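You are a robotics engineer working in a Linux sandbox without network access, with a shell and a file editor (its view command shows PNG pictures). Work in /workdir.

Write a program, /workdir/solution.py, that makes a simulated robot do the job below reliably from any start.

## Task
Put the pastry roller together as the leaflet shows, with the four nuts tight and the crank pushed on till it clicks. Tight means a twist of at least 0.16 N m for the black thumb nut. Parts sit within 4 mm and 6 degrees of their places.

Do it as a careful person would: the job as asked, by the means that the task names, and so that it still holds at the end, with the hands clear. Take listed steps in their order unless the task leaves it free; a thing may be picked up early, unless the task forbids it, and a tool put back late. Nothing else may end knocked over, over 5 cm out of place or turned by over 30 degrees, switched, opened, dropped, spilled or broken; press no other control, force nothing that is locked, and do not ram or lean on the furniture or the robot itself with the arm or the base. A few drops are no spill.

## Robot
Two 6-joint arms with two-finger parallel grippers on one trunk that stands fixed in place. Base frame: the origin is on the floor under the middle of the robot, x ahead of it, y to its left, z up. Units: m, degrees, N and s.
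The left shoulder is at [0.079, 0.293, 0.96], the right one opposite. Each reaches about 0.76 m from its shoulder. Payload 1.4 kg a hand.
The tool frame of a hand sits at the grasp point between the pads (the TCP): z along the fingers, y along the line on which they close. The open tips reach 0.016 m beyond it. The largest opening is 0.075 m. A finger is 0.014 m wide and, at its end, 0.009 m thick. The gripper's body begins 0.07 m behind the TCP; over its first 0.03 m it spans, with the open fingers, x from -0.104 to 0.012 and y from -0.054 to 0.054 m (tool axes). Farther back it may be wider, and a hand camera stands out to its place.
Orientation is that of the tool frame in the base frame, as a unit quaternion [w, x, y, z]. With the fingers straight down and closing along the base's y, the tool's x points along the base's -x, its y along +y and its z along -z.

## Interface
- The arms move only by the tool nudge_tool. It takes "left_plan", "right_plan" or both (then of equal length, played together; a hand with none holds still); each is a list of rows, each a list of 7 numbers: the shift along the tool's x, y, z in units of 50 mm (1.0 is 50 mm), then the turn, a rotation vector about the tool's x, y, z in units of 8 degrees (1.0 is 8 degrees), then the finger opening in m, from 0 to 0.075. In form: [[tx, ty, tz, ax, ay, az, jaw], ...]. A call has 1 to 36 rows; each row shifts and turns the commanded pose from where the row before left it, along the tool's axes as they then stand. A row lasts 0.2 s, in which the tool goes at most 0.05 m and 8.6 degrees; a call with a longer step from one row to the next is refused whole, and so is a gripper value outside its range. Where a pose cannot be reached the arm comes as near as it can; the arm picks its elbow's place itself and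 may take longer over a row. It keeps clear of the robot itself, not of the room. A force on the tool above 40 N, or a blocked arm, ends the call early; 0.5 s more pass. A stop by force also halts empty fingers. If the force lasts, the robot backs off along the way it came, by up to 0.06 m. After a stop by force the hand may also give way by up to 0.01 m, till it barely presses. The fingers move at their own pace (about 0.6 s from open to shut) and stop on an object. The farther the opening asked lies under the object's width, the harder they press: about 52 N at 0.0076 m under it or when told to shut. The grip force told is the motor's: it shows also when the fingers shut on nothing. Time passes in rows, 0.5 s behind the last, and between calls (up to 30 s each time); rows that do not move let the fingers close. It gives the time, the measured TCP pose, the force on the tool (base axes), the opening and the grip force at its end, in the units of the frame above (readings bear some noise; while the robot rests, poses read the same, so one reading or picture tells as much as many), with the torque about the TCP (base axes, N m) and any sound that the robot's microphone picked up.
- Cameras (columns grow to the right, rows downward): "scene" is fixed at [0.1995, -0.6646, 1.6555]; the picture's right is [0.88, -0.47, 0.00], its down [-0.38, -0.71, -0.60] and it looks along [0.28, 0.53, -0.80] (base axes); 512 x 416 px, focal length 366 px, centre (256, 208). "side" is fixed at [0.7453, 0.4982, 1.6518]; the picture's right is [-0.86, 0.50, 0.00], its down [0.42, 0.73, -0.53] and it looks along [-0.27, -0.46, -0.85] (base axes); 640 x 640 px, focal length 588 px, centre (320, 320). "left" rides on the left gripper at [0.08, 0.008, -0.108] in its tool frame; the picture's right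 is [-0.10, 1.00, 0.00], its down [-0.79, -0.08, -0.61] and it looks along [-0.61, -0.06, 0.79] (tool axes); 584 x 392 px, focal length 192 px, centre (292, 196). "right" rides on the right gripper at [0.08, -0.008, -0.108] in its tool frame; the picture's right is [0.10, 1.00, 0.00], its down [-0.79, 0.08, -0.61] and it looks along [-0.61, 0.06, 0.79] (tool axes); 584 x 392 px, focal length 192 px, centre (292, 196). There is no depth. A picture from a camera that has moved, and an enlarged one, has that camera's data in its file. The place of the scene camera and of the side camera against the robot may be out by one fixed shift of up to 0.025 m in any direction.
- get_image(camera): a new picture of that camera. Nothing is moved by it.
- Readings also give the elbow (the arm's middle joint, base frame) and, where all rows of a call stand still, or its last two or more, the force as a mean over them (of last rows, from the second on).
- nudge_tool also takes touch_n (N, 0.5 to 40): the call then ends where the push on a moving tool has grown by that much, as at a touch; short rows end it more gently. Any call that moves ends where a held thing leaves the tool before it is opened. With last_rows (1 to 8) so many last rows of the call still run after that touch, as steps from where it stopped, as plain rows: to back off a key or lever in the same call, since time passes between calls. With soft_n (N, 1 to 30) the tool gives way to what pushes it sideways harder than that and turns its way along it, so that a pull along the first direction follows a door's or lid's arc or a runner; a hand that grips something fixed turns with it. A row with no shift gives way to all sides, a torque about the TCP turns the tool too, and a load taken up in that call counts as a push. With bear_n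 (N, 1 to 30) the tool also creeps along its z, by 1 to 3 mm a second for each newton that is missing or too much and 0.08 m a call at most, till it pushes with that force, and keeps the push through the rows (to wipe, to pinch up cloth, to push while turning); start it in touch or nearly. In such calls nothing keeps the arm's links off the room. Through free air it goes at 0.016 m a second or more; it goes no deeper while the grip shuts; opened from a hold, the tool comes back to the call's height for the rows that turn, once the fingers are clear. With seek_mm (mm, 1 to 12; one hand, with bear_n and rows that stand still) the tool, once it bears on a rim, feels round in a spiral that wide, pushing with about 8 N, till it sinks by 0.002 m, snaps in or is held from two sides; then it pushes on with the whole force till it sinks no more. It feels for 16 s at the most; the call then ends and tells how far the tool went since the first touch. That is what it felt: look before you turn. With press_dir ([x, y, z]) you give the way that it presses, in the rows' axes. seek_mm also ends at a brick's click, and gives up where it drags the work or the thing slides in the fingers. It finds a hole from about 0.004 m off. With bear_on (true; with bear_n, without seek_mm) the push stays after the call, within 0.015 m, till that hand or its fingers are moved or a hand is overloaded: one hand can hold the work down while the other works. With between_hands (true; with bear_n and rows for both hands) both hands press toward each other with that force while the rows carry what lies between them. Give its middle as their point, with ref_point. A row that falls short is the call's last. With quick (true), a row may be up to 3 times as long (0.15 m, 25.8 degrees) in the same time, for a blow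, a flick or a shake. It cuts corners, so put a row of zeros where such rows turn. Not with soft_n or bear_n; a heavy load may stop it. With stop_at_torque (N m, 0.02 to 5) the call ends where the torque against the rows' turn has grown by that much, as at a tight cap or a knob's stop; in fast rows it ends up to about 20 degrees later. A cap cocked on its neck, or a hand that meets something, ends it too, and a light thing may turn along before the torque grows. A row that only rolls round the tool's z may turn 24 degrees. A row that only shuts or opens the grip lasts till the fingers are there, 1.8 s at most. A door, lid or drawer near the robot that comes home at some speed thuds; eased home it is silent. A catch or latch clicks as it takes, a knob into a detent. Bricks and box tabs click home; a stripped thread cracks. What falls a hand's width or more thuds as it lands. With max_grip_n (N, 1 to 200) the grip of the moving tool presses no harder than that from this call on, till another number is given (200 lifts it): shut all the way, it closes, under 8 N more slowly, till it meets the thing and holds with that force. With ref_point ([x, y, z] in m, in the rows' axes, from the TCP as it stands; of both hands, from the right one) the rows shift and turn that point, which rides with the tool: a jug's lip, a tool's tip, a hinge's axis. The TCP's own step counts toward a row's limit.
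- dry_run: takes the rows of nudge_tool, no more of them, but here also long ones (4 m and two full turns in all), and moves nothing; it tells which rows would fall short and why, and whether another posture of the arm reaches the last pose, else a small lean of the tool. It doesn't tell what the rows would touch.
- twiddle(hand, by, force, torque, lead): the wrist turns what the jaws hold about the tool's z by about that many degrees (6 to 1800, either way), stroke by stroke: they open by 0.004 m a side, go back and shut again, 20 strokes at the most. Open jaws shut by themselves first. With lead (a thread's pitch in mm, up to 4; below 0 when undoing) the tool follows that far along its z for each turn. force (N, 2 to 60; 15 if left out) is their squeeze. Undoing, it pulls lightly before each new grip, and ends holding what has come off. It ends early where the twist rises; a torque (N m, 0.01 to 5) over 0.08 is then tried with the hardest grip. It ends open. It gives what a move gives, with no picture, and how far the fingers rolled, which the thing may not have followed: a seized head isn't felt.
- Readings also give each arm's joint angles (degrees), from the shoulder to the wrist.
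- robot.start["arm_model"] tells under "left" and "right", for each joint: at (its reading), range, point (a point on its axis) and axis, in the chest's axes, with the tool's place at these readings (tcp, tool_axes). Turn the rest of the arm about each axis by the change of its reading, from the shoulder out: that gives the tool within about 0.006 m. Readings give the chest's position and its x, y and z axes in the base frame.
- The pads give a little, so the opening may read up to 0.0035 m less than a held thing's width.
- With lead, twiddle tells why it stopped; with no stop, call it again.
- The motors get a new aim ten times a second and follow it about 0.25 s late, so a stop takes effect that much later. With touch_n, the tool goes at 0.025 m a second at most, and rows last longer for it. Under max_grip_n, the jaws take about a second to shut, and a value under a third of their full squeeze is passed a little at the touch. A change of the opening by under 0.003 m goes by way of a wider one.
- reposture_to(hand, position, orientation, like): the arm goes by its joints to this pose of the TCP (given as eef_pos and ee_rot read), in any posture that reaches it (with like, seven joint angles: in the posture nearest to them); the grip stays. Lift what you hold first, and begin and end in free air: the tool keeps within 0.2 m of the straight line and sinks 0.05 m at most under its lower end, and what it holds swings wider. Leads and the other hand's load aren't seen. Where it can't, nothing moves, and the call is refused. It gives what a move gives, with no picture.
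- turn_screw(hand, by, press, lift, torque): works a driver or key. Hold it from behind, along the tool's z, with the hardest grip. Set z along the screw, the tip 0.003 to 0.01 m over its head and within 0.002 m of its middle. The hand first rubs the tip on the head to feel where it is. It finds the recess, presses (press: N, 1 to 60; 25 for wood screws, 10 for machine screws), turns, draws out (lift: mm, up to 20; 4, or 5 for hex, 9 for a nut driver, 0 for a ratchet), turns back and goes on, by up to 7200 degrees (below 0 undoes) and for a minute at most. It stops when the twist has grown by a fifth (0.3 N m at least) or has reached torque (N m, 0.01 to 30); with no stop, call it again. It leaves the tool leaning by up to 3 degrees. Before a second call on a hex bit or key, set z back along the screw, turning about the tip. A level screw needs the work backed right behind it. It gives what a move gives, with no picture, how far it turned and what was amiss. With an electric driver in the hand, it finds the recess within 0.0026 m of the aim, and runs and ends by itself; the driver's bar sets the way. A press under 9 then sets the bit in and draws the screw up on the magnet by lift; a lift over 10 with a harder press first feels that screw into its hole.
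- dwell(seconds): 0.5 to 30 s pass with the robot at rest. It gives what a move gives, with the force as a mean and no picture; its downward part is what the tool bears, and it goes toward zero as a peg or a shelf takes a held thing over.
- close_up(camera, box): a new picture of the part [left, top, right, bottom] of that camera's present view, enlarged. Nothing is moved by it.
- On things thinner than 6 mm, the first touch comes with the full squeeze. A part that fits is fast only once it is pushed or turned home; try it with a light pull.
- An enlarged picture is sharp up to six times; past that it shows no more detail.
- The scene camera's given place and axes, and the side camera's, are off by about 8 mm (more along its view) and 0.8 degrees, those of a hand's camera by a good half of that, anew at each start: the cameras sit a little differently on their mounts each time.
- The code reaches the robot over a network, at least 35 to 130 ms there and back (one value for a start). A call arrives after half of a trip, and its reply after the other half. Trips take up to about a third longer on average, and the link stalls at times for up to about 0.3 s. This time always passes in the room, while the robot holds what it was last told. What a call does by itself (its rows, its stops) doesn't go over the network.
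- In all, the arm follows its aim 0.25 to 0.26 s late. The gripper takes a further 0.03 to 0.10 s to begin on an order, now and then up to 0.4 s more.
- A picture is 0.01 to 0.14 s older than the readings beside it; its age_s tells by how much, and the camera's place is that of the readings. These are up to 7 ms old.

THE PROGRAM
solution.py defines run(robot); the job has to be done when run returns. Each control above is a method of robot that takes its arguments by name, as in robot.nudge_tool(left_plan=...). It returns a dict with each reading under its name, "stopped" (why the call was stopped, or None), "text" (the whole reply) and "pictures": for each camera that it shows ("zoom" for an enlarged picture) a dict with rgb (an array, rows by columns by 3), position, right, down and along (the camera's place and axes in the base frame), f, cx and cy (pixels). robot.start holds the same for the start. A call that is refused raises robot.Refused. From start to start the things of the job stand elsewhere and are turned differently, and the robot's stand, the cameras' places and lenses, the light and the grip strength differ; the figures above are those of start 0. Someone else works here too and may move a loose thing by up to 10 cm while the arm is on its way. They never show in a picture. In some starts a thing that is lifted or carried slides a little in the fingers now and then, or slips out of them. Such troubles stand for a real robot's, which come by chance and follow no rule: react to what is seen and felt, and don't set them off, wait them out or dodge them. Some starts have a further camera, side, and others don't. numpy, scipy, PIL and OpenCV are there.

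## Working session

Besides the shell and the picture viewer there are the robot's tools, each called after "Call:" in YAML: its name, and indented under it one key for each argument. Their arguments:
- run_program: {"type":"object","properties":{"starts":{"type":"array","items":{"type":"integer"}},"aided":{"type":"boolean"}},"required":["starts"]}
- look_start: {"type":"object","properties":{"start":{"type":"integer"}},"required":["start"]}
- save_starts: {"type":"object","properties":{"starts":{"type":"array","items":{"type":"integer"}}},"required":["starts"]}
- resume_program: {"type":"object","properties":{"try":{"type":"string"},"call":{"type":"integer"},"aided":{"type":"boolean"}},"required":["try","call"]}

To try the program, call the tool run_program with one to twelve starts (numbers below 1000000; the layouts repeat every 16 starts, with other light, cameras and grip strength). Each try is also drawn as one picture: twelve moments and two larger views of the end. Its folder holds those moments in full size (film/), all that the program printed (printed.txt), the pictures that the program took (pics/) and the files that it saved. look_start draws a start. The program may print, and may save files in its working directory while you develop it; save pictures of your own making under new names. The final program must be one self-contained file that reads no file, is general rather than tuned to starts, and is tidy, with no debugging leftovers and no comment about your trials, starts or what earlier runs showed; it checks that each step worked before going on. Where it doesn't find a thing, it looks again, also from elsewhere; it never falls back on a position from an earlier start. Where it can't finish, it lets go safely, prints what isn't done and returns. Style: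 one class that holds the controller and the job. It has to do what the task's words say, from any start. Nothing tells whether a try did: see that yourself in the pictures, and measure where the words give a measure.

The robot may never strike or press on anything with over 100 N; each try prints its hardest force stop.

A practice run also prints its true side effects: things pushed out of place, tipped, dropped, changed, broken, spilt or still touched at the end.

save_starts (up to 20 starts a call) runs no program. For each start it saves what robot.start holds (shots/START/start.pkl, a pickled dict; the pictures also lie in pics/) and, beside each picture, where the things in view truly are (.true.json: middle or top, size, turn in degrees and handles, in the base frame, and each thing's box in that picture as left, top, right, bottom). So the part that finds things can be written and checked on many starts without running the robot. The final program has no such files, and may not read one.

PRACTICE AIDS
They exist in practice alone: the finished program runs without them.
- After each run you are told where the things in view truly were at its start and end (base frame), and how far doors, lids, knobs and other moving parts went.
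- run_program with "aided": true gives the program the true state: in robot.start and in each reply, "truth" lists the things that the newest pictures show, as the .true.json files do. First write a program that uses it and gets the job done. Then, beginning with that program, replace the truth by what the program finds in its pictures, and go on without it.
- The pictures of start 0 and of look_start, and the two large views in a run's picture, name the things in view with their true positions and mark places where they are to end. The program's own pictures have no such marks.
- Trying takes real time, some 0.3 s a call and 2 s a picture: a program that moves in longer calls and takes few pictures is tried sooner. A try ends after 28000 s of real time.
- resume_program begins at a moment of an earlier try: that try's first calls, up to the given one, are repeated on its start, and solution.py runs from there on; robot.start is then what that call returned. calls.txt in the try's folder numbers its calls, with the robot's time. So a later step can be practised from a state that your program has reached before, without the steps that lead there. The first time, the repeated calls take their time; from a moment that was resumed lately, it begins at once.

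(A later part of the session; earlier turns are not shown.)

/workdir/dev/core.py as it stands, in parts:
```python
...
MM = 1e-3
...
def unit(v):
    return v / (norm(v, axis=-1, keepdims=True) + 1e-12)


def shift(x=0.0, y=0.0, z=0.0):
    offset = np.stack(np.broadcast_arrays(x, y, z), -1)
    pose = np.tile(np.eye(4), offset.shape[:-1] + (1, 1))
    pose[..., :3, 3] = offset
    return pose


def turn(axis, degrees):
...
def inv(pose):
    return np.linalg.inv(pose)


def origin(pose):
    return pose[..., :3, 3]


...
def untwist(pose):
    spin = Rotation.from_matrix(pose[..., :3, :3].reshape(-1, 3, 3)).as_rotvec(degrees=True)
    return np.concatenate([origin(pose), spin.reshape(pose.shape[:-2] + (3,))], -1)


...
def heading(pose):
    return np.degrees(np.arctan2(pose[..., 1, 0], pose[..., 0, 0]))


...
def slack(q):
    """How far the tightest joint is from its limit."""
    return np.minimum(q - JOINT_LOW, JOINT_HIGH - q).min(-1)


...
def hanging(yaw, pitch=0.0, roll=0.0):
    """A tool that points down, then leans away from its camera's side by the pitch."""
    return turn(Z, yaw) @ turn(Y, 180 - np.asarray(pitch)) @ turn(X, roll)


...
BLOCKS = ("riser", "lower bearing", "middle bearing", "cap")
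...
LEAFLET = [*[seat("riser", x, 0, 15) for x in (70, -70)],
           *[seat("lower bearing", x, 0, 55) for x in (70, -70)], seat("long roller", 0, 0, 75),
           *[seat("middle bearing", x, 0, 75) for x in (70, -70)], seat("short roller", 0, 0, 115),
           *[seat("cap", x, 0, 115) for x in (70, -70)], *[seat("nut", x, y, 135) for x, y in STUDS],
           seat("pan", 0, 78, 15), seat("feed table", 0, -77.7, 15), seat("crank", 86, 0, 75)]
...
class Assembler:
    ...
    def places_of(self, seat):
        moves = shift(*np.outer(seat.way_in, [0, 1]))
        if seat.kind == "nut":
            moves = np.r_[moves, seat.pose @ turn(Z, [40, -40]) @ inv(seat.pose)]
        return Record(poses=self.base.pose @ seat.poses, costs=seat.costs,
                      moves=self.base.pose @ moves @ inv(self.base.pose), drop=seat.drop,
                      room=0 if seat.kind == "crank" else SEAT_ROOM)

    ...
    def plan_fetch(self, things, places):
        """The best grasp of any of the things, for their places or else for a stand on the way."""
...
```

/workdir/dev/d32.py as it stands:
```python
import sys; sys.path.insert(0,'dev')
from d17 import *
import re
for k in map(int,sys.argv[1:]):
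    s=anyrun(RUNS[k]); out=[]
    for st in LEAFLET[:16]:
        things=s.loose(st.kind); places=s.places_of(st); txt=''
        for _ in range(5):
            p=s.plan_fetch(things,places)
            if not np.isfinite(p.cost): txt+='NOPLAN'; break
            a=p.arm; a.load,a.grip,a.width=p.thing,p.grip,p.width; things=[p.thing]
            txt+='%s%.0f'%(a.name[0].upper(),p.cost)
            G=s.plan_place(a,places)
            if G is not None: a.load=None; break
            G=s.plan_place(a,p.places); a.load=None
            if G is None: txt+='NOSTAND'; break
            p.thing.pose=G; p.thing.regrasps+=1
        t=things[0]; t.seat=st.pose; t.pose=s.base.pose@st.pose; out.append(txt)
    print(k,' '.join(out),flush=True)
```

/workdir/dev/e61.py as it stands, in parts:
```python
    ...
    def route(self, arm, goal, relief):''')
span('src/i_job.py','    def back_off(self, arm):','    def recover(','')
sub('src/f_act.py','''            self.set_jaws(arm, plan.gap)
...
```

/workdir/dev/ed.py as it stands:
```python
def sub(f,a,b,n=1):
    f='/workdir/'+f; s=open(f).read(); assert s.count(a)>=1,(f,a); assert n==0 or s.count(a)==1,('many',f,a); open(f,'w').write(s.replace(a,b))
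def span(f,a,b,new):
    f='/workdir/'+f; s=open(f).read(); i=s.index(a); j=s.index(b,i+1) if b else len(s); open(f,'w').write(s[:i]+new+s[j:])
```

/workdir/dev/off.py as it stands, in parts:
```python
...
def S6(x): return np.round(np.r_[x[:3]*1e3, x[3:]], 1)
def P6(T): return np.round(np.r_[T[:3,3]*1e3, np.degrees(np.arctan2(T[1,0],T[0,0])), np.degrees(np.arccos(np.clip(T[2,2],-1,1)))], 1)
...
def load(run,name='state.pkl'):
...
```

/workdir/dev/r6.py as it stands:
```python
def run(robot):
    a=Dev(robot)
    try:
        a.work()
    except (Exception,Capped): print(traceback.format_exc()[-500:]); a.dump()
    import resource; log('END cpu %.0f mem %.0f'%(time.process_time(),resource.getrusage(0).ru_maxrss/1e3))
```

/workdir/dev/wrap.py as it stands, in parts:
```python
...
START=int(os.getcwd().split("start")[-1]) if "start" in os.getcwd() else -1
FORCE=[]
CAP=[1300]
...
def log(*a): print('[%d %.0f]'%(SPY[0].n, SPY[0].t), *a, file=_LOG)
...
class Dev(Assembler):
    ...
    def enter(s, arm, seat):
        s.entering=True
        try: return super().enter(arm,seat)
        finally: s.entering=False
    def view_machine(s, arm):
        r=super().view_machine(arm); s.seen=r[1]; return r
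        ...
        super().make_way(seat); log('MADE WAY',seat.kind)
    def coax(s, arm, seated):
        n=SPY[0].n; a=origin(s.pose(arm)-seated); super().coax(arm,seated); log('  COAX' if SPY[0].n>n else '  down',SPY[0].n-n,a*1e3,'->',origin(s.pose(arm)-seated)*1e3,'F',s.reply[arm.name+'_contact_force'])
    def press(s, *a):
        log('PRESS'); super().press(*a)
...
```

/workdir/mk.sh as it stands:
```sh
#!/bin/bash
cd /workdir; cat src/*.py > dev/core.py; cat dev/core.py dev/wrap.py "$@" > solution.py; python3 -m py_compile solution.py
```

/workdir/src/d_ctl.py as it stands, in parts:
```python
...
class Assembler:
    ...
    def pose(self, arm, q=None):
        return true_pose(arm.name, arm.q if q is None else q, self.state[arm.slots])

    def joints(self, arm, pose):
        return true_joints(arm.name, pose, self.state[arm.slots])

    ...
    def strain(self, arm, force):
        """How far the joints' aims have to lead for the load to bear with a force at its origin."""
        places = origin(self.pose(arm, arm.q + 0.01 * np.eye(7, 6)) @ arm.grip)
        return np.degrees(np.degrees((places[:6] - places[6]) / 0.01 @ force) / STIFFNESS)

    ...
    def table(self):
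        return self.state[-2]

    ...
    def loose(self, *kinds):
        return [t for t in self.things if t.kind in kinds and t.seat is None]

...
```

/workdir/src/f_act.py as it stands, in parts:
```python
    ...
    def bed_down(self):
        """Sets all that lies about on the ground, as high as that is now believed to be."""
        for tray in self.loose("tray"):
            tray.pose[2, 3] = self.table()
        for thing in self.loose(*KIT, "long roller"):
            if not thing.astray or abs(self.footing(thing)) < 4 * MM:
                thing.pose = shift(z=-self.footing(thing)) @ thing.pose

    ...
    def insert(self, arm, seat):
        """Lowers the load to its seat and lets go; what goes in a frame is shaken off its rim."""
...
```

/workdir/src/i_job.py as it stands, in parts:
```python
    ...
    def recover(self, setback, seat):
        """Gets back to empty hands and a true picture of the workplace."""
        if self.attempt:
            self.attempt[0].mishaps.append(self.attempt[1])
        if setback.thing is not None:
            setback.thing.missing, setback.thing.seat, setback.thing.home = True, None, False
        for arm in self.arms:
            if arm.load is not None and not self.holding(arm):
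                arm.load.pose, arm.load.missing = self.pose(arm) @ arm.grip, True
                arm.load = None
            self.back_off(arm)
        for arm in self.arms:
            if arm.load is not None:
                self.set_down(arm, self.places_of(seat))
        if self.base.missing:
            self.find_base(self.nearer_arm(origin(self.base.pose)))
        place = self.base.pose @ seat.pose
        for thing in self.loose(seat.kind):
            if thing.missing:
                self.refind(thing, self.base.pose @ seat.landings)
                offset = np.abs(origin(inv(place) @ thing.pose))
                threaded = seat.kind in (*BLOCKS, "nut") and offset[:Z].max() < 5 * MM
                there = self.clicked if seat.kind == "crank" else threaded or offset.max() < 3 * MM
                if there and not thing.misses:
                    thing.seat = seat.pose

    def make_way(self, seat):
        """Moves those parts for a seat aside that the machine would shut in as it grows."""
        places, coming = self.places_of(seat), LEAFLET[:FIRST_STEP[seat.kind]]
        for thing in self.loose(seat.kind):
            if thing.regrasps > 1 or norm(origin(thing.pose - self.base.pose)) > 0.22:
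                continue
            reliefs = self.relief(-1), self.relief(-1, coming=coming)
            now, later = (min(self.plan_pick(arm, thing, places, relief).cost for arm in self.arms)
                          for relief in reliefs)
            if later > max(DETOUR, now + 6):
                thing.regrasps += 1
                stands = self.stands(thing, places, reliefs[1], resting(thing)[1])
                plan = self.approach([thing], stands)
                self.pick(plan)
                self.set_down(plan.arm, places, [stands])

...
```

```bash
cd /workdir && cat > /tmp/e2.py <<'EOF'
import sys; sys.path.insert(0,'/workdir/dev')
from ed import *
span('src/i_job.py','                offset = np.abs(origin(inv(place)','    def make_way','''            offset = np.abs(origin(inv(place) @ thing.pose))
            threaded = seat.kind in (*BLOCKS, "nut") and offset[:Z].max() < 5 * MM and not thing.misses
            if self.clicked if seat.kind == "crank" else threaded or offset.max() < 3 * MM:
                thing.seat = seat.pose

''')
EOF
python3 /tmp/e2.py && ./mk.sh dev/r6.py && sed -n 1,32p src/i_job.py; grep -h "NOTE" runs/05[14]_start*/log.txt | sed 's/^\[[0-9 ]*\] *//' | cut -c1-100 | sort | uniq -c | sort -rn | head
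cat > dev/d37.py <<'EOF'
import sys; sys.path.insert(0,'dev')
from off import *
for pk in ('s13.pkl','back853.pkl'):
    s=load('054_start122',pk); t=s.loose('nut')[0]; s.bed_down(); print(P6(t.pose),s.table(),[P6(x.pose) for x in s.loose('tray')])
    p=s.plan_fetch([t],s.places_of(LEAFLET[13])); print(p.cost, P6(p.tool) if np.isfinite(p.cost) else '')
# strain check and coax path
s=load('054_start121','back264.pkl'); arm=s.arms[1]
seat=LEAFLET[5]; T=s.base.pose@seat.pose; arm.grip=inv(shift(z=.037)@hanging(-heading(T)+180)); 
for y in (0,180):
    arm.grip=inv(shift(z=.037)@hanging(y)@turn(Z,90)); seated=T@inv(arm.grip); arm.q=s.joints(arm,seated); print(arm.q,slack(arm.q))
    out=unit(origin(seated @ arm.grip - s.base.pose) * [1, 1, 0]); d=s.strain(arm,3*out); print(d, S6(untwist(inv(T)@s.pose(arm,arm.q+d)@arm.grip)))
EOF
OMP_NUM_THREADS=1 python3 dev/d37.py
```

```text
    # --------------------------------------------------------------------------------- the job

    def recover(self, setback, seat):
        """Gets back to empty hands and a true picture of the workplace."""
        if self.attempt:
            self.attempt[0].mishaps.append(self.attempt[1])
        if setback.thing is not None:
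            setback.thing.missing, setback.thing.seat, setback.thing.home = True, None, False
        for arm in self.arms:
            if arm.load is not None and not self.holding(arm):
                arm.load.pose, arm.load.missing = self.pose(arm) @ arm.grip, True
                arm.load = None
            self.back_off(arm)
        for arm in self.arms:
            if arm.load is not None:
                self.set_down(arm, self.places_of(seat))
        if self.base.missing:
            self.find_base(self.nearer_arm(origin(self.base.pose)))
        place = self.base.pose @ seat.pose
        for thing in self.loose(seat.kind):
            if thing.missing:
                self.refind(thing, self.base.pose @ seat.landings)
            offset = np.abs(origin(inv(place) @ thing.pose))
            threaded = seat.kind in (*BLOCKS, "nut") and offset[:Z].max() < 5 * MM and not thing.misses
            if self.clicked if seat.kind == "crank" else threaded or offset.max() < 3 * MM:
                thing.seat = seat.pose

    def make_way(self, seat):
        """Moves those parts for a seat aside that the machine would shut in as it grows."""
        places, coming = self.places_of(seat), LEAFLET[:FIRST_STEP[seat.kind]]
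        for thing in self.loose(seat.kind):
     10 NOTE heard snap
      2 NOTE right hand out of reach, approached as far as the arm can row 2 (row 2: joint 4 at its end (1 i
      2 NOTE heard thud
      1 NOTE right hand out of reach, approached as far as the arm can row 1 (row 1: the arm can't take that
      1 NOTE heard thud, thud
[217.  214.3 744.4   0.    0.2] 0.7443985476575058 [array([403. , 253. , 744.4,  -0.7,   0. ]), array([ 400.4, -375.7,  744.4,   -0.3,    0. ])]
19.8867176413136 [ 218.1  214.2  770.4 -180.   172.6]
[222.6 215.3 744.7  -0.    2.3] 0.7443985476575058 [array([407.4, 249.7, 744.4,  -0.1,   0. ]), array([ 400.4, -375.7,  744.4,   -0.3,    0. ])]
19.793458188100146 [224.  215.6 770.5 179.8 167.2]Traceback (most recent call last):
  File "/workdir/dev/d37.py", line 7, in <module>
    s=load('054_start121','back264.pkl'); arm=s.arms[1]
  File "/workdir/dev/off.py", line 11, in load
    d=pickle.load(open(f'runs/{run}/{name}','rb')); s=Assembler(Fake()); s.state,s.doubt=d['state'],d['doubt']
                  ~~~~^^^^^^^^^^^^^^^^^^^^^^^^^^^
FileNotFoundError: [Errno 2] No such file or directory: 'runs/054_start121/back264.pkl'
```

```bash
cd /workdir && sed -i "s/back264.pkl/s5.pkl/; s/^for pk in .*/for pk in ():/" dev/d37.py && export OMP_NUM_THREADS=1 && python3 dev/d37.py; (timeout 280 python3 dev/d32.py 3 10 > /tmp/a1.txt 2>&1 &  timeout 280 python3 dev/d32.py 9 12 > /tmp/a2.txt 2>&1; wait); cat /tmp/a1.txt /tmp/a2.txt
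```

```text
[ 18.58  25.46 103.61  50.82  -3.01  19.19] 36.18032043417871
[ 0.64 -0.08 -0.22 -0.51 -1.66  0.62] [10.5 -1.1  1.3 -0.3 -1.8  0. ]
[  24.15    8.76  125.93   44.6    -2.46 -155.24] -38.240157299690566
[ 0.64 -0.11 -0.31 -0.68 -1.6  -0.62] [11.2 -2.   2.1 -0.4 -1.9  1.3]
3 R8 L10 R14 L7 R8 R7 L4 R3 R5 L7 R12 L13 L10 L16 R3 R3
10 R10 L12 L15 L11 R7 R4 L7 R3 L15 L11 R6 L8R3 L14 L23R9 R11 R3
9 R8 L13R8 R4 R5 R1 R2 L7R2 R0 R7 R9 R3 R3 R13 R18 R3 R3
12 L8 L12R8 L4 R19 R2 L2 R5 R0 L7 L10 L3 L3 L6 L13 R16 R3
```

```bash
cd /workdir && cat > /tmp/e3.py <<'EOF'
import sys; sys.path.insert(0,'/workdir/dev')
from ed import *
sub('dev/wrap.py','FORCE=[]','FORCE=[128,129]')
sub('dev/wrap.py','''        try: return super().enter(arm,seat)
        finally: s.entering=False
''','''        try: a,b=super().enter(arm,seat)
        finally: s.entering=False
        if START in FORCE and not getattr(s,'forced',0):
            if seat is LEAFLET[4]: b=shift(*s.base.pose[:3,0]*.007)@b; log('FORCED roller')
            if seat is LEAFLET[5]: b=shift(*s.base.pose[:3,0]*-.003)@b; log('FORCED block'); s.forced=1; s.skip=START==FORCE[1]
        return a,b
''')
sub('dev/wrap.py','''    def coax(s, arm, seated):
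''','''    def coax(s, arm, seated):
        if getattr(s,'skip',0): s.skip=0; return
''')
EOF
python3 /tmp/e3.py && ./mk.sh dev/r6.py && rm -rf src_bak8 && cp -r src src_bak8
```

```text
(no output)
```

Call:
run_program:
  starts: [128,129,130,131,132,133,134,135,136,140,141,142]

```text
start 128: the program ran to its end; ended at 2076 s after 855 calls; force stops 0; side effects: none; picture: runs/055_start128/film.png
truly, at the start (base frame, m): pastry roller base middle [0.421, -0.153, 0.812], turned 173.0 degrees; riser block middle [0.386, 0.248, 0.764], turned -156.0 degrees; riser block middle [0.637, -0.156, 0.76], turned -153.0 degrees; lower bearing middle [0.551, 0.212, 0.754], turned 45.0 degrees; lower bearing middle [0.66, 0.385, 0.75], turned 43.0 degrees; middle bearing middle [0.537, 0.397, 0.76], turned -85.0 degrees; middle bearing middle [0.707, -0.054, 0.76], turned -21.0 degrees; bearing cap middle [0.483, 0.141, 0.754], turned -173.0 degrees; bearing cap middle [0.504, 0.277, 0.754], turned 86.0 degrees; long drive roller middle [0.396, -0.491, 0.767], turned -171.0 degrees; short top roller middle [0.469, -0.47, 0.767], turned -171.0 degrees; feed table middle [0.628, -0.262, 0.787], turned 175.0 degrees; flour pan middle [0.538, -0.405, 0.757], turned -81.0 degrees; black thumb nut middle [0.385, 0.366, 0.749], turned 37.0 degrees; black thumb nut middle [0.572, -0.043, 0.749], turned -73.0 degrees; black thumb nut middle [0.454, 0.056, 0.753], turned 50.0 degrees
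truly, at the end (base frame, m): pastry roller base middle [0.42, -0.153, 0.812], turned 173.0 degrees; riser block middle [0.351, -0.144, 0.776], turned 172.0 degrees; riser block middle [0.49, -0.161, 0.776], turned -7.0 degrees; lower bearing middle [0.35, -0.144, 0.806], turned -7.0 degrees; lower bearing middle [0.491, -0.161, 0.806], turned 173.0 degrees; middle bearing middle [0.351, -0.144, 0.836], turned 173.0 degrees; middle bearing middle [0.491, -0.162, 0.836], turned -7.0 degrees; bearing cap middle [0.351, -0.143, 0.866], turned 173.0 degrees; bearing cap middle [0.49, -0.162, 0.866], turned 173.0 degrees; long drive roller middle [0.421, -0.152, 0.816], turned 83.0 degrees; short top roller middle [0.429, -0.153, 0.856], turned 83.0 degrees; feed table middle [0.43, -0.077, 0.803], turned 173.0 degrees; flour pan middle [0.41, -0.23, 0.769], turned -7.0 degrees; black thumb nut middle [0.493, -0.134, 0.885], turned 57.0 degrees; black thumb nut middle [0.486, -0.189, 0.885], turned 20.0 degrees; black thumb nut middle [0.348, -0.172, 0.885], turned 87.0 degrees
[259] the middle bearing does not sit at its place

start 129: the program ran to its end; ended at 1803 s after 794 calls; force stops 0; side effects: none; picture: runs/055_start129/film.png
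truly, at the start (base frame, m): pastry roller base middle [0.43, -0.05, 0.812], turned -90.0 degrees; riser block middle [0.472, 0.502, 0.76], turned -33.0 degrees; riser block middle [0.45, 0.338, 0.764], turned 81.0 degrees; lower bearing middle [0.397, 0.077, 0.75], turned -92.0 degrees; lower bearing middle [0.336, 0.349, 0.754], turned 121.0 degrees; middle bearing middle [0.582, 0.224, 0.764], turned -15.0 degrees; middle bearing middle [0.489, 0.237, 0.764], turned 119.0 degrees; bearing cap middle [0.605, 0.463, 0.75], turned 46.0 degrees; bearing cap middle [0.662, 0.172, 0.75], turned 11.0 degrees; long drive roller middle [0.325, -0.379, 0.767], turned -177.0 degrees; short top roller middle [0.399, -0.366, 0.767], turned -177.0 degrees; feed table middle [0.51, -0.242, 0.789], turned -114.0 degrees; flour pan middle [0.627, 0.003, 0.753], turned 5.0 degrees; black thumb nut middle [0.416, 0.199, 0.753], turned -127.0 degrees; black thumb nut middle [0.384, 0.433, 0.749], turned -32.0 degrees; black thumb nut middle [0.297, 0.453, 0.749], turned -90.0 degrees
truly, at the end (base frame, m): pastry roller base middle [0.43, -0.05, 0.812], turned -90.0 degrees; riser block middle [0.43, 0.019, 0.776], turned -90.0 degrees; riser block middle [0.43, -0.12, 0.776], turned 90.0 degrees; lower bearing middle [0.43, -0.12, 0.806], turned -90.0 degrees; lower bearing middle [0.43, 0.019, 0.806], turned 90.0 degrees; middle bearing middle [0.43, 0.02, 0.836], turned -90.0 degrees; middle bearing middle [0.43, -0.12, 0.836], turned 90.0 degrees; bearing cap middle [0.429, -0.12, 0.866], turned 89.0 degrees; bearing cap middle [0.43, 0.02, 0.866], turned 91.0 degrees; long drive roller middle [0.43, -0.051, 0.816], turned -180.0 degrees; short top roller middle [0.43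, -0.043, 0.856], turned 180.0 degrees; feed table middle [0.354, -0.049, 0.803], turned -90.0 degrees; flour pan middle [0.507, -0.05, 0.769], turned -89.0 degrees; black thumb nut middle [0.402, 0.02, 0.885], turned -24.0 degrees; black thumb nut middle [0.458, 0.02, 0.885], turned -39.0 degrees; black thumb nut middle [0.402, -0.12, 0.885], turned 172.0 degrees

start 130: the program ran to its end; ended at 1812 s after 806 calls; force stops 0; side effects: none; picture: runs/055_start130/film.png
truly, at the start (base frame, m): pastry roller base middle [0.425, -0.124, 0.812], turned -76.0 degrees; riser block middle [0.348, 0.301, 0.764], turned -172.0 degrees; riser block middle [0.45, 0.438, 0.76], turned 98.0 degrees; lower bearing middle [0.5, 0.191, 0.754], turned 117.0 degrees; lower bearing middle [0.44, 0.245, 0.754], turned -90.0 degrees; middle bearing middle [0.435, 0.044, 0.76], turned -98.0 degrees; middle bearing middle [0.629, 0.359, 0.76], turned 72.0 degrees; bearing cap middle [0.611, -0.061, 0.75], turned -157.0 degrees; bearing cap middle [0.561, 0.031, 0.75], turned 88.0 degrees; long drive roller middle [0.336, -0.417, 0.767], turned 180.0 degrees; short top roller middle [0.411, -0.408, 0.767], turned 180.0 degrees; feed table middle [0.596, -0.36, 0.789], turned 149.0 degrees; flour pan middle [0.49, -0.355, 0.757], turned -90.0 degrees; black thumb nut middle [0.574, 0.251, 0.753], turned 53.0 degrees; black thumb nut middle [0.353, 0.184, 0.753], turned -81.0 degrees; black thumb nut middle [0.285, 0.041, 0.749], turned 14.0 degrees
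truly, at the end (base frame, m): pastry roller base middle [0.424, -0.124, 0.812], turned -76.0 degrees; riser block middle [0.442, -0.193, 0.776], turned 104.0 degrees; riser block middle [0.408, -0.055, 0.776], turned 104.0 degrees; lower bearing middle [0.441, -0.192, 0.806], turned 104.0 degrees; lower bearing middle [0.408, -0.055, 0.806], turned 104.0 degrees; middle bearing middle [0.441, -0.192, 0.836], turned -76.0 degrees; middle bearing middle [0.408, -0.056, 0.836], turned 103.0 degrees; bearing cap middle [0.409, -0.056, 0.866], turned -77.0 degrees; bearing cap middle [0.441, -0.192, 0.866], turned 104.0 degrees; long drive roller middle [0.425, -0.124, 0.816], turned -166.0 degrees; short top roller middle [0.423, -0.119, 0.856], turned -166.0 degrees; feed table middle [0.35, -0.141, 0.803], turned -76.0 degrees; flour pan middle [0.498, -0.108, 0.769], turned 104.0 degrees; black thumb nut middle [0.435, -0.05, 0.885], turned 107.0 degrees; black thumb nut middle [0.414, -0.199, 0.885], turned 9.0 degrees; black thumb nut middle [0.468, -0.186, 0.885], turned 105.0 degrees

start 131: the program ran to its end; ended at 1842 s after 819 calls; force stops 0; side effects: none; picture: runs/055_start131/film.png
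truly, at the start (base frame, m): pastry roller base middle [0.352, -0.164, 0.812], turned -93.0 degrees; riser block middle [0.397, 0.264, 0.764], turned 96.0 degrees; riser block middle [0.387, 0.063, 0.764], turned -94.0 degrees; lower bearing middle [0.349, 0.167, 0.754], turned 174.0 degrees; lower bearing middle [0.507, 0.365, 0.75], turned 137.0 degrees; middle bearing middle [0.597, -0.067, 0.76], turned -24.0 degrees; middle bearing middle [0.414, 0.167, 0.764], turned 99.0 degrees; bearing cap middle [0.493, 0.12, 0.754], turned 160.0 degrees; bearing cap middle [0.548, -0.218, 0.75], turned 175.0 degrees; long drive roller middle [0.286, -0.467, 0.767], turned 180.0 degrees; short top roller middle [0.361, -0.458, 0.767], turned 180.0 degrees; feed table middle [0.554, -0.425, 0.789], turned 2.0 degrees; flour pan middle [0.44, -0.405, 0.757], turned -90.0 degrees; black thumb nut middle [0.488, 0.261, 0.753], turned -9.0 degrees; black thumb nut middle [0.266, 0.201, 0.753], turned 145.0 degrees; black thumb nut middle [0.625, 0.1, 0.749], turned 77.0 degrees
truly, at the end (base frame, m): pastry roller base middle [0.352, -0.164, 0.812], turned -93.0 degrees; riser block middle [0.356, -0.094, 0.776], turned 87.0 degrees; riser block middle [0.349, -0.234, 0.776], turned -93.0 degrees; lower bearing middle [0.349, -0.234, 0.806], turned 87.0 degrees; lower bearing middle [0.356, -0.094, 0.806], turned 87.0 degrees; middle bearing middle [0.356, -0.094, 0.836], turned -93.0 degrees; middle bearing middle [0.348, -0.234, 0.836], turned 87.0 degrees; bearing cap middle [0.356, -0.094, 0.866], turned -93.0 degrees; bearing cap middle [0.348, -0.233, 0.866], turned -93.0 degrees; long drive roller middle [0.353, -0.164, 0.816], turned 177.0 degrees; short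 top roller middle [0.352, -0.158, 0.856], turned 177.0 degrees; feed table middle [0.275, -0.161, 0.803], turned 87.0 degrees; flour pan middle [0.429, -0.168, 0.769], turned 87.0 degrees; black thumb nut middle [0.384, -0.096, 0.885], turned 94.0 degrees; black thumb nut middle [0.328, -0.092, 0.885], turned -68.0 degrees; black thumb nut middle [0.32, -0.232, 0.885], turned 49.0 degrees
[115] the fingers did not get to the lower bearing
[187] the middle bearing is not where it was

start 132: the program ran to its end; ended at 1828 s after 773 calls; force stops 0; side effects: none; picture: runs/055_start132/film.png
truly, at the start (base frame, m): pastry roller base middle [0.404, -0.11, 0.812], turned -92.0 degrees; riser block middle [0.497, 0.315, 0.764], turned -85.0 degrees; riser block middle [0.44, 0.125, 0.764], turned -90.0 degrees; lower bearing middle [0.378, 0.027, 0.75], turned 79.0 degrees; lower bearing middle [0.416, 0.245, 0.754], turned -94.0 degrees; middle bearing middle [0.552, 0.245, 0.764], turned -90.0 degrees; middle bearing middle [0.29, 0.424, 0.76], turned -157.0 degrees; bearing cap middle [0.668, 0.08, 0.75], turned 11.0 degrees; bearing cap middle [0.522, 0.179, 0.754], turned -10.0 degrees; long drive roller middle [0.336, -0.417, 0.767], turned 180.0 degrees; short top roller middle [0.411, -0.408, 0.767], turned 180.0 degrees; feed table middle [0.606, -0.049, 0.787], turned -77.0 degrees; flour pan middle [0.543, -0.367, 0.757], turned 43.0 degrees; black thumb nut middle [0.593, 0.393, 0.749], turned -167.0 degrees; black thumb nut middle [0.388, 0.204, 0.753], turned 6.0 degrees; black thumb nut middle [0.392, 0.301, 0.753], turned -128.0 degrees
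truly, at the end (base frame, m): pastry roller base middle [0.404, -0.11, 0.812], turned -92.0 degrees; riser block middle [0.406, -0.04, 0.776], turned -92.0 degrees; riser block middle [0.402, -0.18, 0.776], turned -92.0 degrees; lower bearing middle [0.401, -0.18, 0.806], turned 88.0 degrees; lower bearing middle [0.405, -0.039, 0.806], turned -92.0 degrees; middle bearing middle [0.401, -0.18, 0.836], turned -92.0 degrees; middle bearing middle [0.405, -0.039, 0.836], turned -92.0 degrees; bearing cap middle [0.406, -0.039, 0.866], turned 88.0 degrees; bearing cap middle [0.401, -0.179, 0.866], turned 88.0 degrees; long drive roller middle [0.404, -0.109, 0.816], turned 178.0 degrees; short top roller middle [0.404, -0.102, 0.856], turned 178.0 degrees; feed table middle [0.327, -0.108, 0.803], turned -92.0 degrees; flour pan middle [0.48, -0.113, 0.769], turned 88.0 degrees; black thumb nut middle [0.434, -0.041, 0.885], turned -109.0 degrees; black thumb nut middle [0.43, -0.181, 0.885], turned 71.0 degrees; black thumb nut middle [0.374, -0.179, 0.885], turned 166.0 degrees

start 133: the program ran to its end; ended at 1934 s after 822 calls; force stops 0; side effects: none; picture: runs/055_start133/film.png
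truly, at the start (base frame, m): pastry roller base middle [0.438, -0.162, 0.812], turned -91.0 degrees; riser block middle [0.479, 0.245, 0.764], turned -90.0 degrees; riser block middle [0.682, 0.016, 0.76], turned 171.0 degrees; lower bearing middle [0.611, -0.037, 0.75], turned -144.0 degrees; lower bearing middle [0.44, 0.195, 0.754], turned -90.0 degrees; middle bearing middle [0.377, 0.365, 0.76], turned 6.0 degrees; middle bearing middle [0.48, 0.372, 0.76], turned -72.0 degrees; bearing cap middle [0.43, 0.117, 0.754], turned 126.0 degrees; bearing cap middle [0.526, 0.097, 0.754], turned 108.0 degrees; long drive roller middle [0.346, -0.472, 0.767], turned -177.0 degrees; short top roller middle [0.421, -0.459, 0.767], turned -177.0 degrees; feed table middle [0.582, -0.397, 0.791], turned -87.0 degrees; flour pan middle [0.636, -0.185, 0.753], turned 70.0 degrees; black thumb nut middle [0.62, 0.333, 0.749], turned -75.0 degrees; black thumb nut middle [0.285, -0.045, 0.749], turned 89.0 degrees; black thumb nut middle [0.573, 0.218, 0.753], turned -129.0 degrees
truly, at the end (base frame, m): pastry roller base middle [0.438, -0.162, 0.812], turned -91.0 degrees; riser block middle [0.436, -0.232, 0.776], turned -91.0 degrees; riser block middle [0.439, -0.092, 0.776], turned 88.0 degrees; lower bearing middle [0.439, -0.092, 0.806], turned -92.0 degrees; lower bearing middle [0.435, -0.231, 0.806], turned -91.0 degrees; middle bearing middle [0.435, -0.232, 0.836], turned 88.0 degrees; middle bearing middle [0.439, -0.091, 0.836], turned -92.0 degrees; bearing cap middle [0.436, -0.231, 0.866], turned 88.0 degrees; bearing cap middle [0.439, -0.091, 0.866], turned 88.0 degrees; long drive roller middle [0.437, -0.162, 0.816], turned 178.0 degrees; short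 top roller middle [0.437, -0.155, 0.856], turned 178.0 degrees; feed table middle [0.361, -0.159, 0.803], turned 88.0 degrees; flour pan middle [0.516, -0.163, 0.772], turned -88.0 degrees; black thumb nut middle [0.412, -0.091, 0.885], turned -88.0 degrees; black thumb nut middle [0.464, -0.232, 0.885], turned -110.0 degrees; black thumb nut middle [0.468, -0.092, 0.885], turned -46.0 degrees

start 134: the program ran to its end; ended at 2102 s after 905 calls; force stops 0; side effects: none; picture: runs/055_start134/film.png
truly, at the start (base frame, m): pastry roller base middle [0.439, -0.108, 0.812], turned -86.0 degrees; riser block middle [0.397, 0.407, 0.76], turned -105.0 degrees; riser block middle [0.602, 0.434, 0.76], turned -67.0 degrees; lower bearing middle [0.444, 0.19, 0.754], turned -4.0 degrees; lower bearing middle [0.451, 0.044, 0.75], turned -117.0 degrees; middle bearing middle [0.707, 0.125, 0.76], turned 3.0 degrees; middle bearing middle [0.514, 0.236, 0.764], turned -98.0 degrees; bearing cap middle [0.524, 0.124, 0.754], turned 177.0 degrees; bearing cap middle [0.627, 0.006, 0.75], turned 13.0 degrees; long drive roller middle [0.386, -0.417, 0.767], turned 180.0 degrees; short top roller middle [0.461, -0.408, 0.767], turned 180.0 degrees; feed table middle [0.609, -0.334, 0.791], turned 178.0 degrees; flour pan middle [0.634, -0.202, 0.753], turned 54.0 degrees; black thumb nut middle [0.568, 0.289, 0.753], turned 9.0 degrees; black thumb nut middle [0.646, 0.172, 0.753], turned 150.0 degrees; black thumb nut middle [0.589, 0.184, 0.753], turned 68.0 degrees
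truly, at the end (base frame, m): pastry roller base middle [0.439, -0.108, 0.812], turned -86.0 degrees; riser block middle [0.444, -0.178, 0.776], turned -86.0 degrees; riser block middle [0.434, -0.038, 0.776], turned -86.0 degrees; lower bearing middle [0.433, -0.037, 0.806], turned 94.0 degrees; lower bearing middle [0.444, -0.178, 0.806], turned 94.0 degrees; middle bearing middle [0.434, -0.037, 0.836], turned 94.0 degrees; middle bearing middle [0.444, -0.178, 0.836], turned -86.0 degrees; bearing cap middle [0.444, -0.177, 0.866], turned 94.0 degrees; bearing cap middle [0.434, -0.037, 0.866], turned 94.0 degrees; long drive roller middle [0.439, -0.108, 0.816], turned -176.0 degrees; short top roller middle [0.438, -0.098, 0.856], turned -176.0 degrees; feed table middle [0.361, -0.115, 0.803], turned -86.0 degrees; flour pan middle [0.516, -0.102, 0.769], turned 95.0 degrees; black thumb nut middle [0.406, -0.04, 0.885], turned 17.0 degrees; black thumb nut middle [0.416, -0.18, 0.885], turned 154.0 degrees; black thumb nut middle [0.461, -0.036, 0.885], turned 150.0 degrees
[293] the middle bearing is not where it was

start 135: the program ran to its end; ended at 1918 s after 811 calls; force stops 0; side effects: none; picture: runs/055_start135/film.png
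truly, at the start (base frame, m): pastry roller base middle [0.333, -0.149, 0.812], turned -83.0 degrees; riser block middle [0.435, 0.037, 0.76], turned -162.0 degrees; riser block middle [0.506, -0.11, 0.76], turned 179.0 degrees; lower bearing middle [0.353, 0.158, 0.754], turned 14.0 degrees; lower bearing middle [0.315, 0.299, 0.754], turned -128.0 degrees; middle bearing middle [0.536, 0.344, 0.76], turned 174.0 degrees; middle bearing middle [0.451, 0.154, 0.764], turned -151.0 degrees; bearing cap middle [0.271, 0.015, 0.75], turned -135.0 degrees; bearing cap middle [0.516, -0.002, 0.75], turned -72.0 degrees; long drive roller middle [0.236, -0.417, 0.767], turned 180.0 degrees; short top roller middle [0.311, -0.408, 0.767], turned 180.0 degrees; feed table middle [0.536, -0.225, 0.787], turned 128.0 degrees; flour pan middle [0.39, -0.355, 0.757], turned -90.0 degrees; black thumb nut middle [0.345, 0.417, 0.749], turned 177.0 degrees; black thumb nut middle [0.363, 0.02, 0.749], turned 154.0 degrees; black thumb nut middle [0.456, 0.253, 0.753], turned 69.0 degrees
truly, at the end (base frame, m): pastry roller base middle [0.333, -0.149, 0.812], turned -83.0 degrees; riser block middle [0.324, -0.079, 0.776], turned 97.0 degrees; riser block middle [0.341, -0.219, 0.776], turned 97.0 degrees; lower bearing middle [0.341, -0.219, 0.806], turned -83.0 degrees; lower bearing middle [0.324, -0.079, 0.806], turned -83.0 degrees; middle bearing middle [0.324, -0.08, 0.836], turned 97.0 degrees; middle bearing middle [0.341, -0.219, 0.836], turned -83.0 degrees; bearing cap middle [0.325, -0.08, 0.866], turned -83.0 degrees; bearing cap middle [0.341, -0.219, 0.866], turned -83.0 degrees; long drive roller middle [0.333, -0.15, 0.816], turned -173.0 degrees;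 short top roller middle [0.333, -0.144, 0.856], turned -173.0 degrees; feed table middle [0.256, -0.159, 0.803], turned 97.0 degrees; flour pan middle [0.408, -0.14, 0.769], turned 97.0 degrees; black thumb nut middle [0.297, -0.083, 0.885], turned 167.0 degrees; black thumb nut middle [0.369, -0.215, 0.885], turned -97.0 degrees; black thumb nut middle [0.352, -0.076, 0.885], turned 137.0 degrees
[697] the pan does not sit at its place
[711] the fingers did not close on the pan
[756] the feed table is not where it was

start 136: the program ran to its end; ended at 1926 s after 834 calls; force stops 0; side effects: none; picture: runs/055_start136/film.png
truly, at the start (base frame, m): pastry roller base middle [0.367, -0.261, 0.812], turned 88.0 degrees; riser block middle [0.302, 0.17, 0.764], turned -110.0 degrees; riser block middle [0.357, -0.014, 0.764], turned 66.0 degrees; lower bearing middle [0.39, 0.035, 0.754], turned -90.0 degrees; lower bearing middle [0.448, -0.115, 0.75], turned -77.0 degrees; middle bearing middle [0.594, 0.099, 0.76], turned 160.0 degrees; middle bearing middle [0.612, -0.005, 0.76], turned 166.0 degrees; bearing cap middle [0.501, 0.121, 0.754], turned 31.0 degrees; bearing cap middle [0.41, 0.27, 0.75], turned 81.0 degrees; long drive roller middle [0.286, -0.567, 0.767], turned 180.0 degrees; short top roller middle [0.361, -0.558, 0.767], turned 180.0 degrees; feed table middle [0.491, -0.518, 0.791], turned 21.0 degrees; flour pan middle [0.6, -0.323, 0.753], turned 96.0 degrees; black thumb nut middle [0.271, 0.272, 0.749], turned 170.0 degrees; black thumb nut middle [0.361, 0.103, 0.753], turned 180.0 degrees; black thumb nut middle [0.257, 0.061, 0.753], turned -10.0 degrees
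truly, at the end (base frame, m): pastry roller base middle [0.366, -0.261, 0.812], turned 88.0 degrees; riser block middle [0.363, -0.331, 0.776], turned -93.0 degrees; riser block middle [0.369, -0.191, 0.776], turned 88.0 degrees; lower bearing middle [0.363, -0.332, 0.806], turned -92.0 degrees; lower bearing middle [0.37, -0.191, 0.806], turned -92.0 degrees; middle bearing middle [0.363, -0.332, 0.836], turned 88.0 degrees; middle bearing middle [0.37, -0.191, 0.836], turned 88.0 degrees; bearing cap middle [0.369, -0.192, 0.866], turned -92.0 degrees; bearing cap middle [0.363, -0.331, 0.866], turned -92.0 degrees; long drive roller middle [0.366, -0.261, 0.816], turned -3.0 degrees; short top roller middle [0.366, -0.267, 0.856], turned -2.0 degrees; feed table middle [0.444, -0.265, 0.803], turned -93.0 degrees; flour pan middle [0.291, -0.259, 0.769], turned 88.0 degrees; black thumb nut middle [0.392, -0.332, 0.885], turned -174.0 degrees; black thumb nut middle [0.397, -0.192, 0.885], turned 0.0 degrees; black thumb nut middle [0.336, -0.33, 0.885], turned 75.0 degrees
[762] the fingers did not close on the crank

start 140: the program ran to its end; ended at 1893 s after 801 calls; force stops 0; side effects: none; picture: runs/055_start140/film.png
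truly, at the start (base frame, m): pastry roller base middle [0.314, -0.067, 0.812], turned 80.0 degrees; riser block middle [0.341, 0.169, 0.764], turned 53.0 degrees; riser block middle [0.235, 0.353, 0.764], turned -105.0 degrees; lower bearing middle [0.34, 0.235, 0.754], turned -90.0 degrees; lower bearing middle [0.206, 0.097, 0.75], turned -121.0 degrees; middle bearing middle [0.246, 0.163, 0.764], turned 73.0 degrees; middle bearing middle [0.308, 0.493, 0.76], turned -109.0 degrees; bearing cap middle [0.454, 0.384, 0.754], turned -89.0 degrees; bearing cap middle [0.541, -0.02, 0.75], turned 15.0 degrees; long drive roller middle [0.236, -0.367, 0.767], turned 180.0 degrees; short top roller middle [0.311, -0.358, 0.767], turned 180.0 degrees; feed table middle [0.508, -0.275, 0.789], turned 3.0 degrees; flour pan middle [0.39, -0.305, 0.757], turned -90.0 degrees; black thumb nut middle [0.435, 0.337, 0.753], turned -102.0 degrees; black thumb nut middle [0.282, 0.292, 0.753], turned -168.0 degrees; black thumb nut middle [0.224, 0.423, 0.749], turned 77.0 degrees
truly, at the end (base frame, m): pastry roller base middle [0.314, -0.067, 0.812], turned 80.0 degrees; riser block middle [0.302, -0.136, 0.776], turned 80.0 degrees; riser block middle [0.325, 0.001, 0.776], turned -100.0 degrees; lower bearing middle [0.325, 0.001, 0.806], turned -100.0 degrees; lower bearing middle [0.301, -0.137, 0.806], turned -100.0 degrees; middle bearing middle [0.301, -0.137, 0.836], turned 80.0 degrees; middle bearing middle [0.326, 0.002, 0.836], turned -100.0 degrees; bearing cap middle [0.326, 0.002, 0.866], turned -100.0 degrees; bearing cap middle [0.301, -0.137, 0.866], turned 80.0 degrees; long drive roller middle [0.314, -0.067, 0.816], turned -10.0 degrees; short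 top roller middle [0.313, -0.073, 0.856], turned -10.0 degrees; feed table middle [0.39, -0.081, 0.803], turned 80.0 degrees; flour pan middle [0.238, -0.053, 0.769], turned -100.0 degrees; black thumb nut middle [0.298, 0.006, 0.885], turned -63.0 degrees; black thumb nut middle [0.353, -0.003, 0.885], turned -41.0 degrees; black thumb nut middle [0.33, -0.141, 0.885], turned -11.0 degrees

start 141: the program ran to its end; ended at 2157 s after 969 calls; force stops 0; side effects: none; picture: runs/055_start141/film.png
truly, at the start (base frame, m): pastry roller base middle [0.417, -0.18, 0.812], turned 28.0 degrees; riser block middle [0.391, 0.168, 0.764], turned 124.0 degrees; riser block middle [0.564, 0.33, 0.76], turned 9.0 degrees; lower bearing middle [0.396, 0.047, 0.754], turned -141.0 degrees; lower bearing middle [0.292, 0.11, 0.754], turned 14.0 degrees; middle bearing middle [0.492, 0.108, 0.764], turned 173.0 degrees; middle bearing middle [0.502, 0.205, 0.764], turned -90.0 degrees; bearing cap middle [0.61, -0.224, 0.75], turned 168.0 degrees; bearing cap middle [0.599, -0.025, 0.75], turned -175.0 degrees; long drive roller middle [0.274, -0.523, 0.767], turned -179.0 degrees; short top roller middle [0.349, -0.513, 0.767], turned -179.0 degrees; feed table middle [0.552, -0.4, 0.789], turned 28.0 degrees; flour pan middle [0.427, -0.457, 0.757], turned -89.0 degrees; black thumb nut middle [0.351, 0.302, 0.749], turned 10.0 degrees; black thumb nut middle [0.233, -0.142, 0.749], turned -140.0 degrees; black thumb nut middle [0.259, 0.292, 0.749], turned -103.0 degrees
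truly, at the end (base frame, m): pastry roller base middle [0.417, -0.18, 0.812], turned 28.0 degrees; riser block middle [0.478, -0.147, 0.776], turned 28.0 degrees; riser block middle [0.355, -0.213, 0.776], turned 28.0 degrees; lower bearing middle [0.479, -0.147, 0.806], turned -151.0 degrees; lower bearing middle [0.356, -0.213, 0.806], turned -152.0 degrees; middle bearing middle [0.479, -0.147, 0.836], turned 28.0 degrees; middle bearing middle [0.355, -0.213, 0.836], turned -152.0 degrees; bearing cap middle [0.479, -0.147, 0.866], turned 28.0 degrees; bearing cap middle [0.355, -0.213, 0.866], turned -152.0 degrees; long drive roller middle [0.417, -0.179, 0.816], turned -62.0 degrees; short top roller middle [0.413, -0.182, 0.856], turned -62.0 degrees; feed table middle [0.453, -0.247, 0.803], turned 28.0 degrees; flour pan middle [0.382, -0.112, 0.769], turned 28.0 degrees; black thumb nut middle [0.342, -0.188, 0.885], turned 63.0 degrees; black thumb nut middle [0.465, -0.122, 0.885], turned 80.0 degrees; black thumb nut middle [0.492, -0.172, 0.885], turned -72.0 degrees
[327] the cap does not sit at its place
[359] the cap is not where it was
[442] the cap does not go in

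start 142: the program ran to its end; ended at 1862 s after 796 calls; force stops 0; side effects: none; picture: runs/055_start142/film.png
truly, at the start (base frame, m): pastry roller base middle [0.368, -0.198, 0.812], turned -87.0 degrees; riser block middle [0.287, 0.239, 0.764], turned -6.0 degrees; riser block middle [0.526, 0.076, 0.764], turned -95.0 degrees; lower bearing middle [0.39, 0.135, 0.754], turned -90.0 degrees; lower bearing middle [0.487, 0.242, 0.754], turned 80.0 degrees; middle bearing middle [0.511, 0.149, 0.764], turned -4.0 degrees; middle bearing middle [0.256, 0.341, 0.76], turned -83.0 degrees; bearing cap middle [0.601, 0.17, 0.75], turned 178.0 degrees; bearing cap middle [0.588, -0.003, 0.75], turned 121.0 degrees; long drive roller middle [0.284, -0.467, 0.767], turned -179.0 degrees; short top roller middle [0.359, -0.456, 0.767], turned -179.0 degrees; feed table middle [0.595, -0.181, 0.787], turned -66.0 degrees; flour pan middle [0.494, -0.397, 0.757], turned -125.0 degrees; black thumb nut middle [0.313, 0.396, 0.749], turned 179.0 degrees; black thumb nut middle [0.497, 0.332, 0.749], turned 11.0 degrees; black thumb nut middle [0.307, 0.008, 0.749], turned -88.0 degrees
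truly, at the end (base frame, m): pastry roller base middle [0.368, -0.198, 0.812], turned -87.0 degrees; riser block middle [0.371, -0.268, 0.776], turned -88.0 degrees; riser block middle [0.365, -0.128, 0.776], turned -87.0 degrees; lower bearing middle [0.371, -0.268, 0.806], turned -87.0 degrees; lower bearing middle [0.365, -0.127, 0.806], turned 93.0 degrees; middle bearing middle [0.371, -0.268, 0.836], turned -87.0 degrees; middle bearing middle [0.365, -0.127, 0.836], turned 93.0 degrees; bearing cap middle [0.365, -0.128, 0.866], turned -88.0 degrees; bearing cap middle [0.371, -0.267, 0.866], turned 93.0 degrees; long drive roller middle [0.369, -0.197, 0.816], turned -177.0 degrees; short top roller middle [0.369, -0.192, 0.856], turned -177.0 degrees; feed table middle [0.291, -0.202, 0.803], turned 93.0 degrees; flour pan middle [0.446, -0.193, 0.769], turned 93.0 degrees; black thumb nut middle [0.337, -0.129, 0.885], turned -156.0 degrees; black thumb nut middle [0.393, -0.126, 0.885], turned -74.0 degrees; black thumb nut middle [0.4, -0.266, 0.885], turned -50.0 degrees
[367] the nut is not where it was
```

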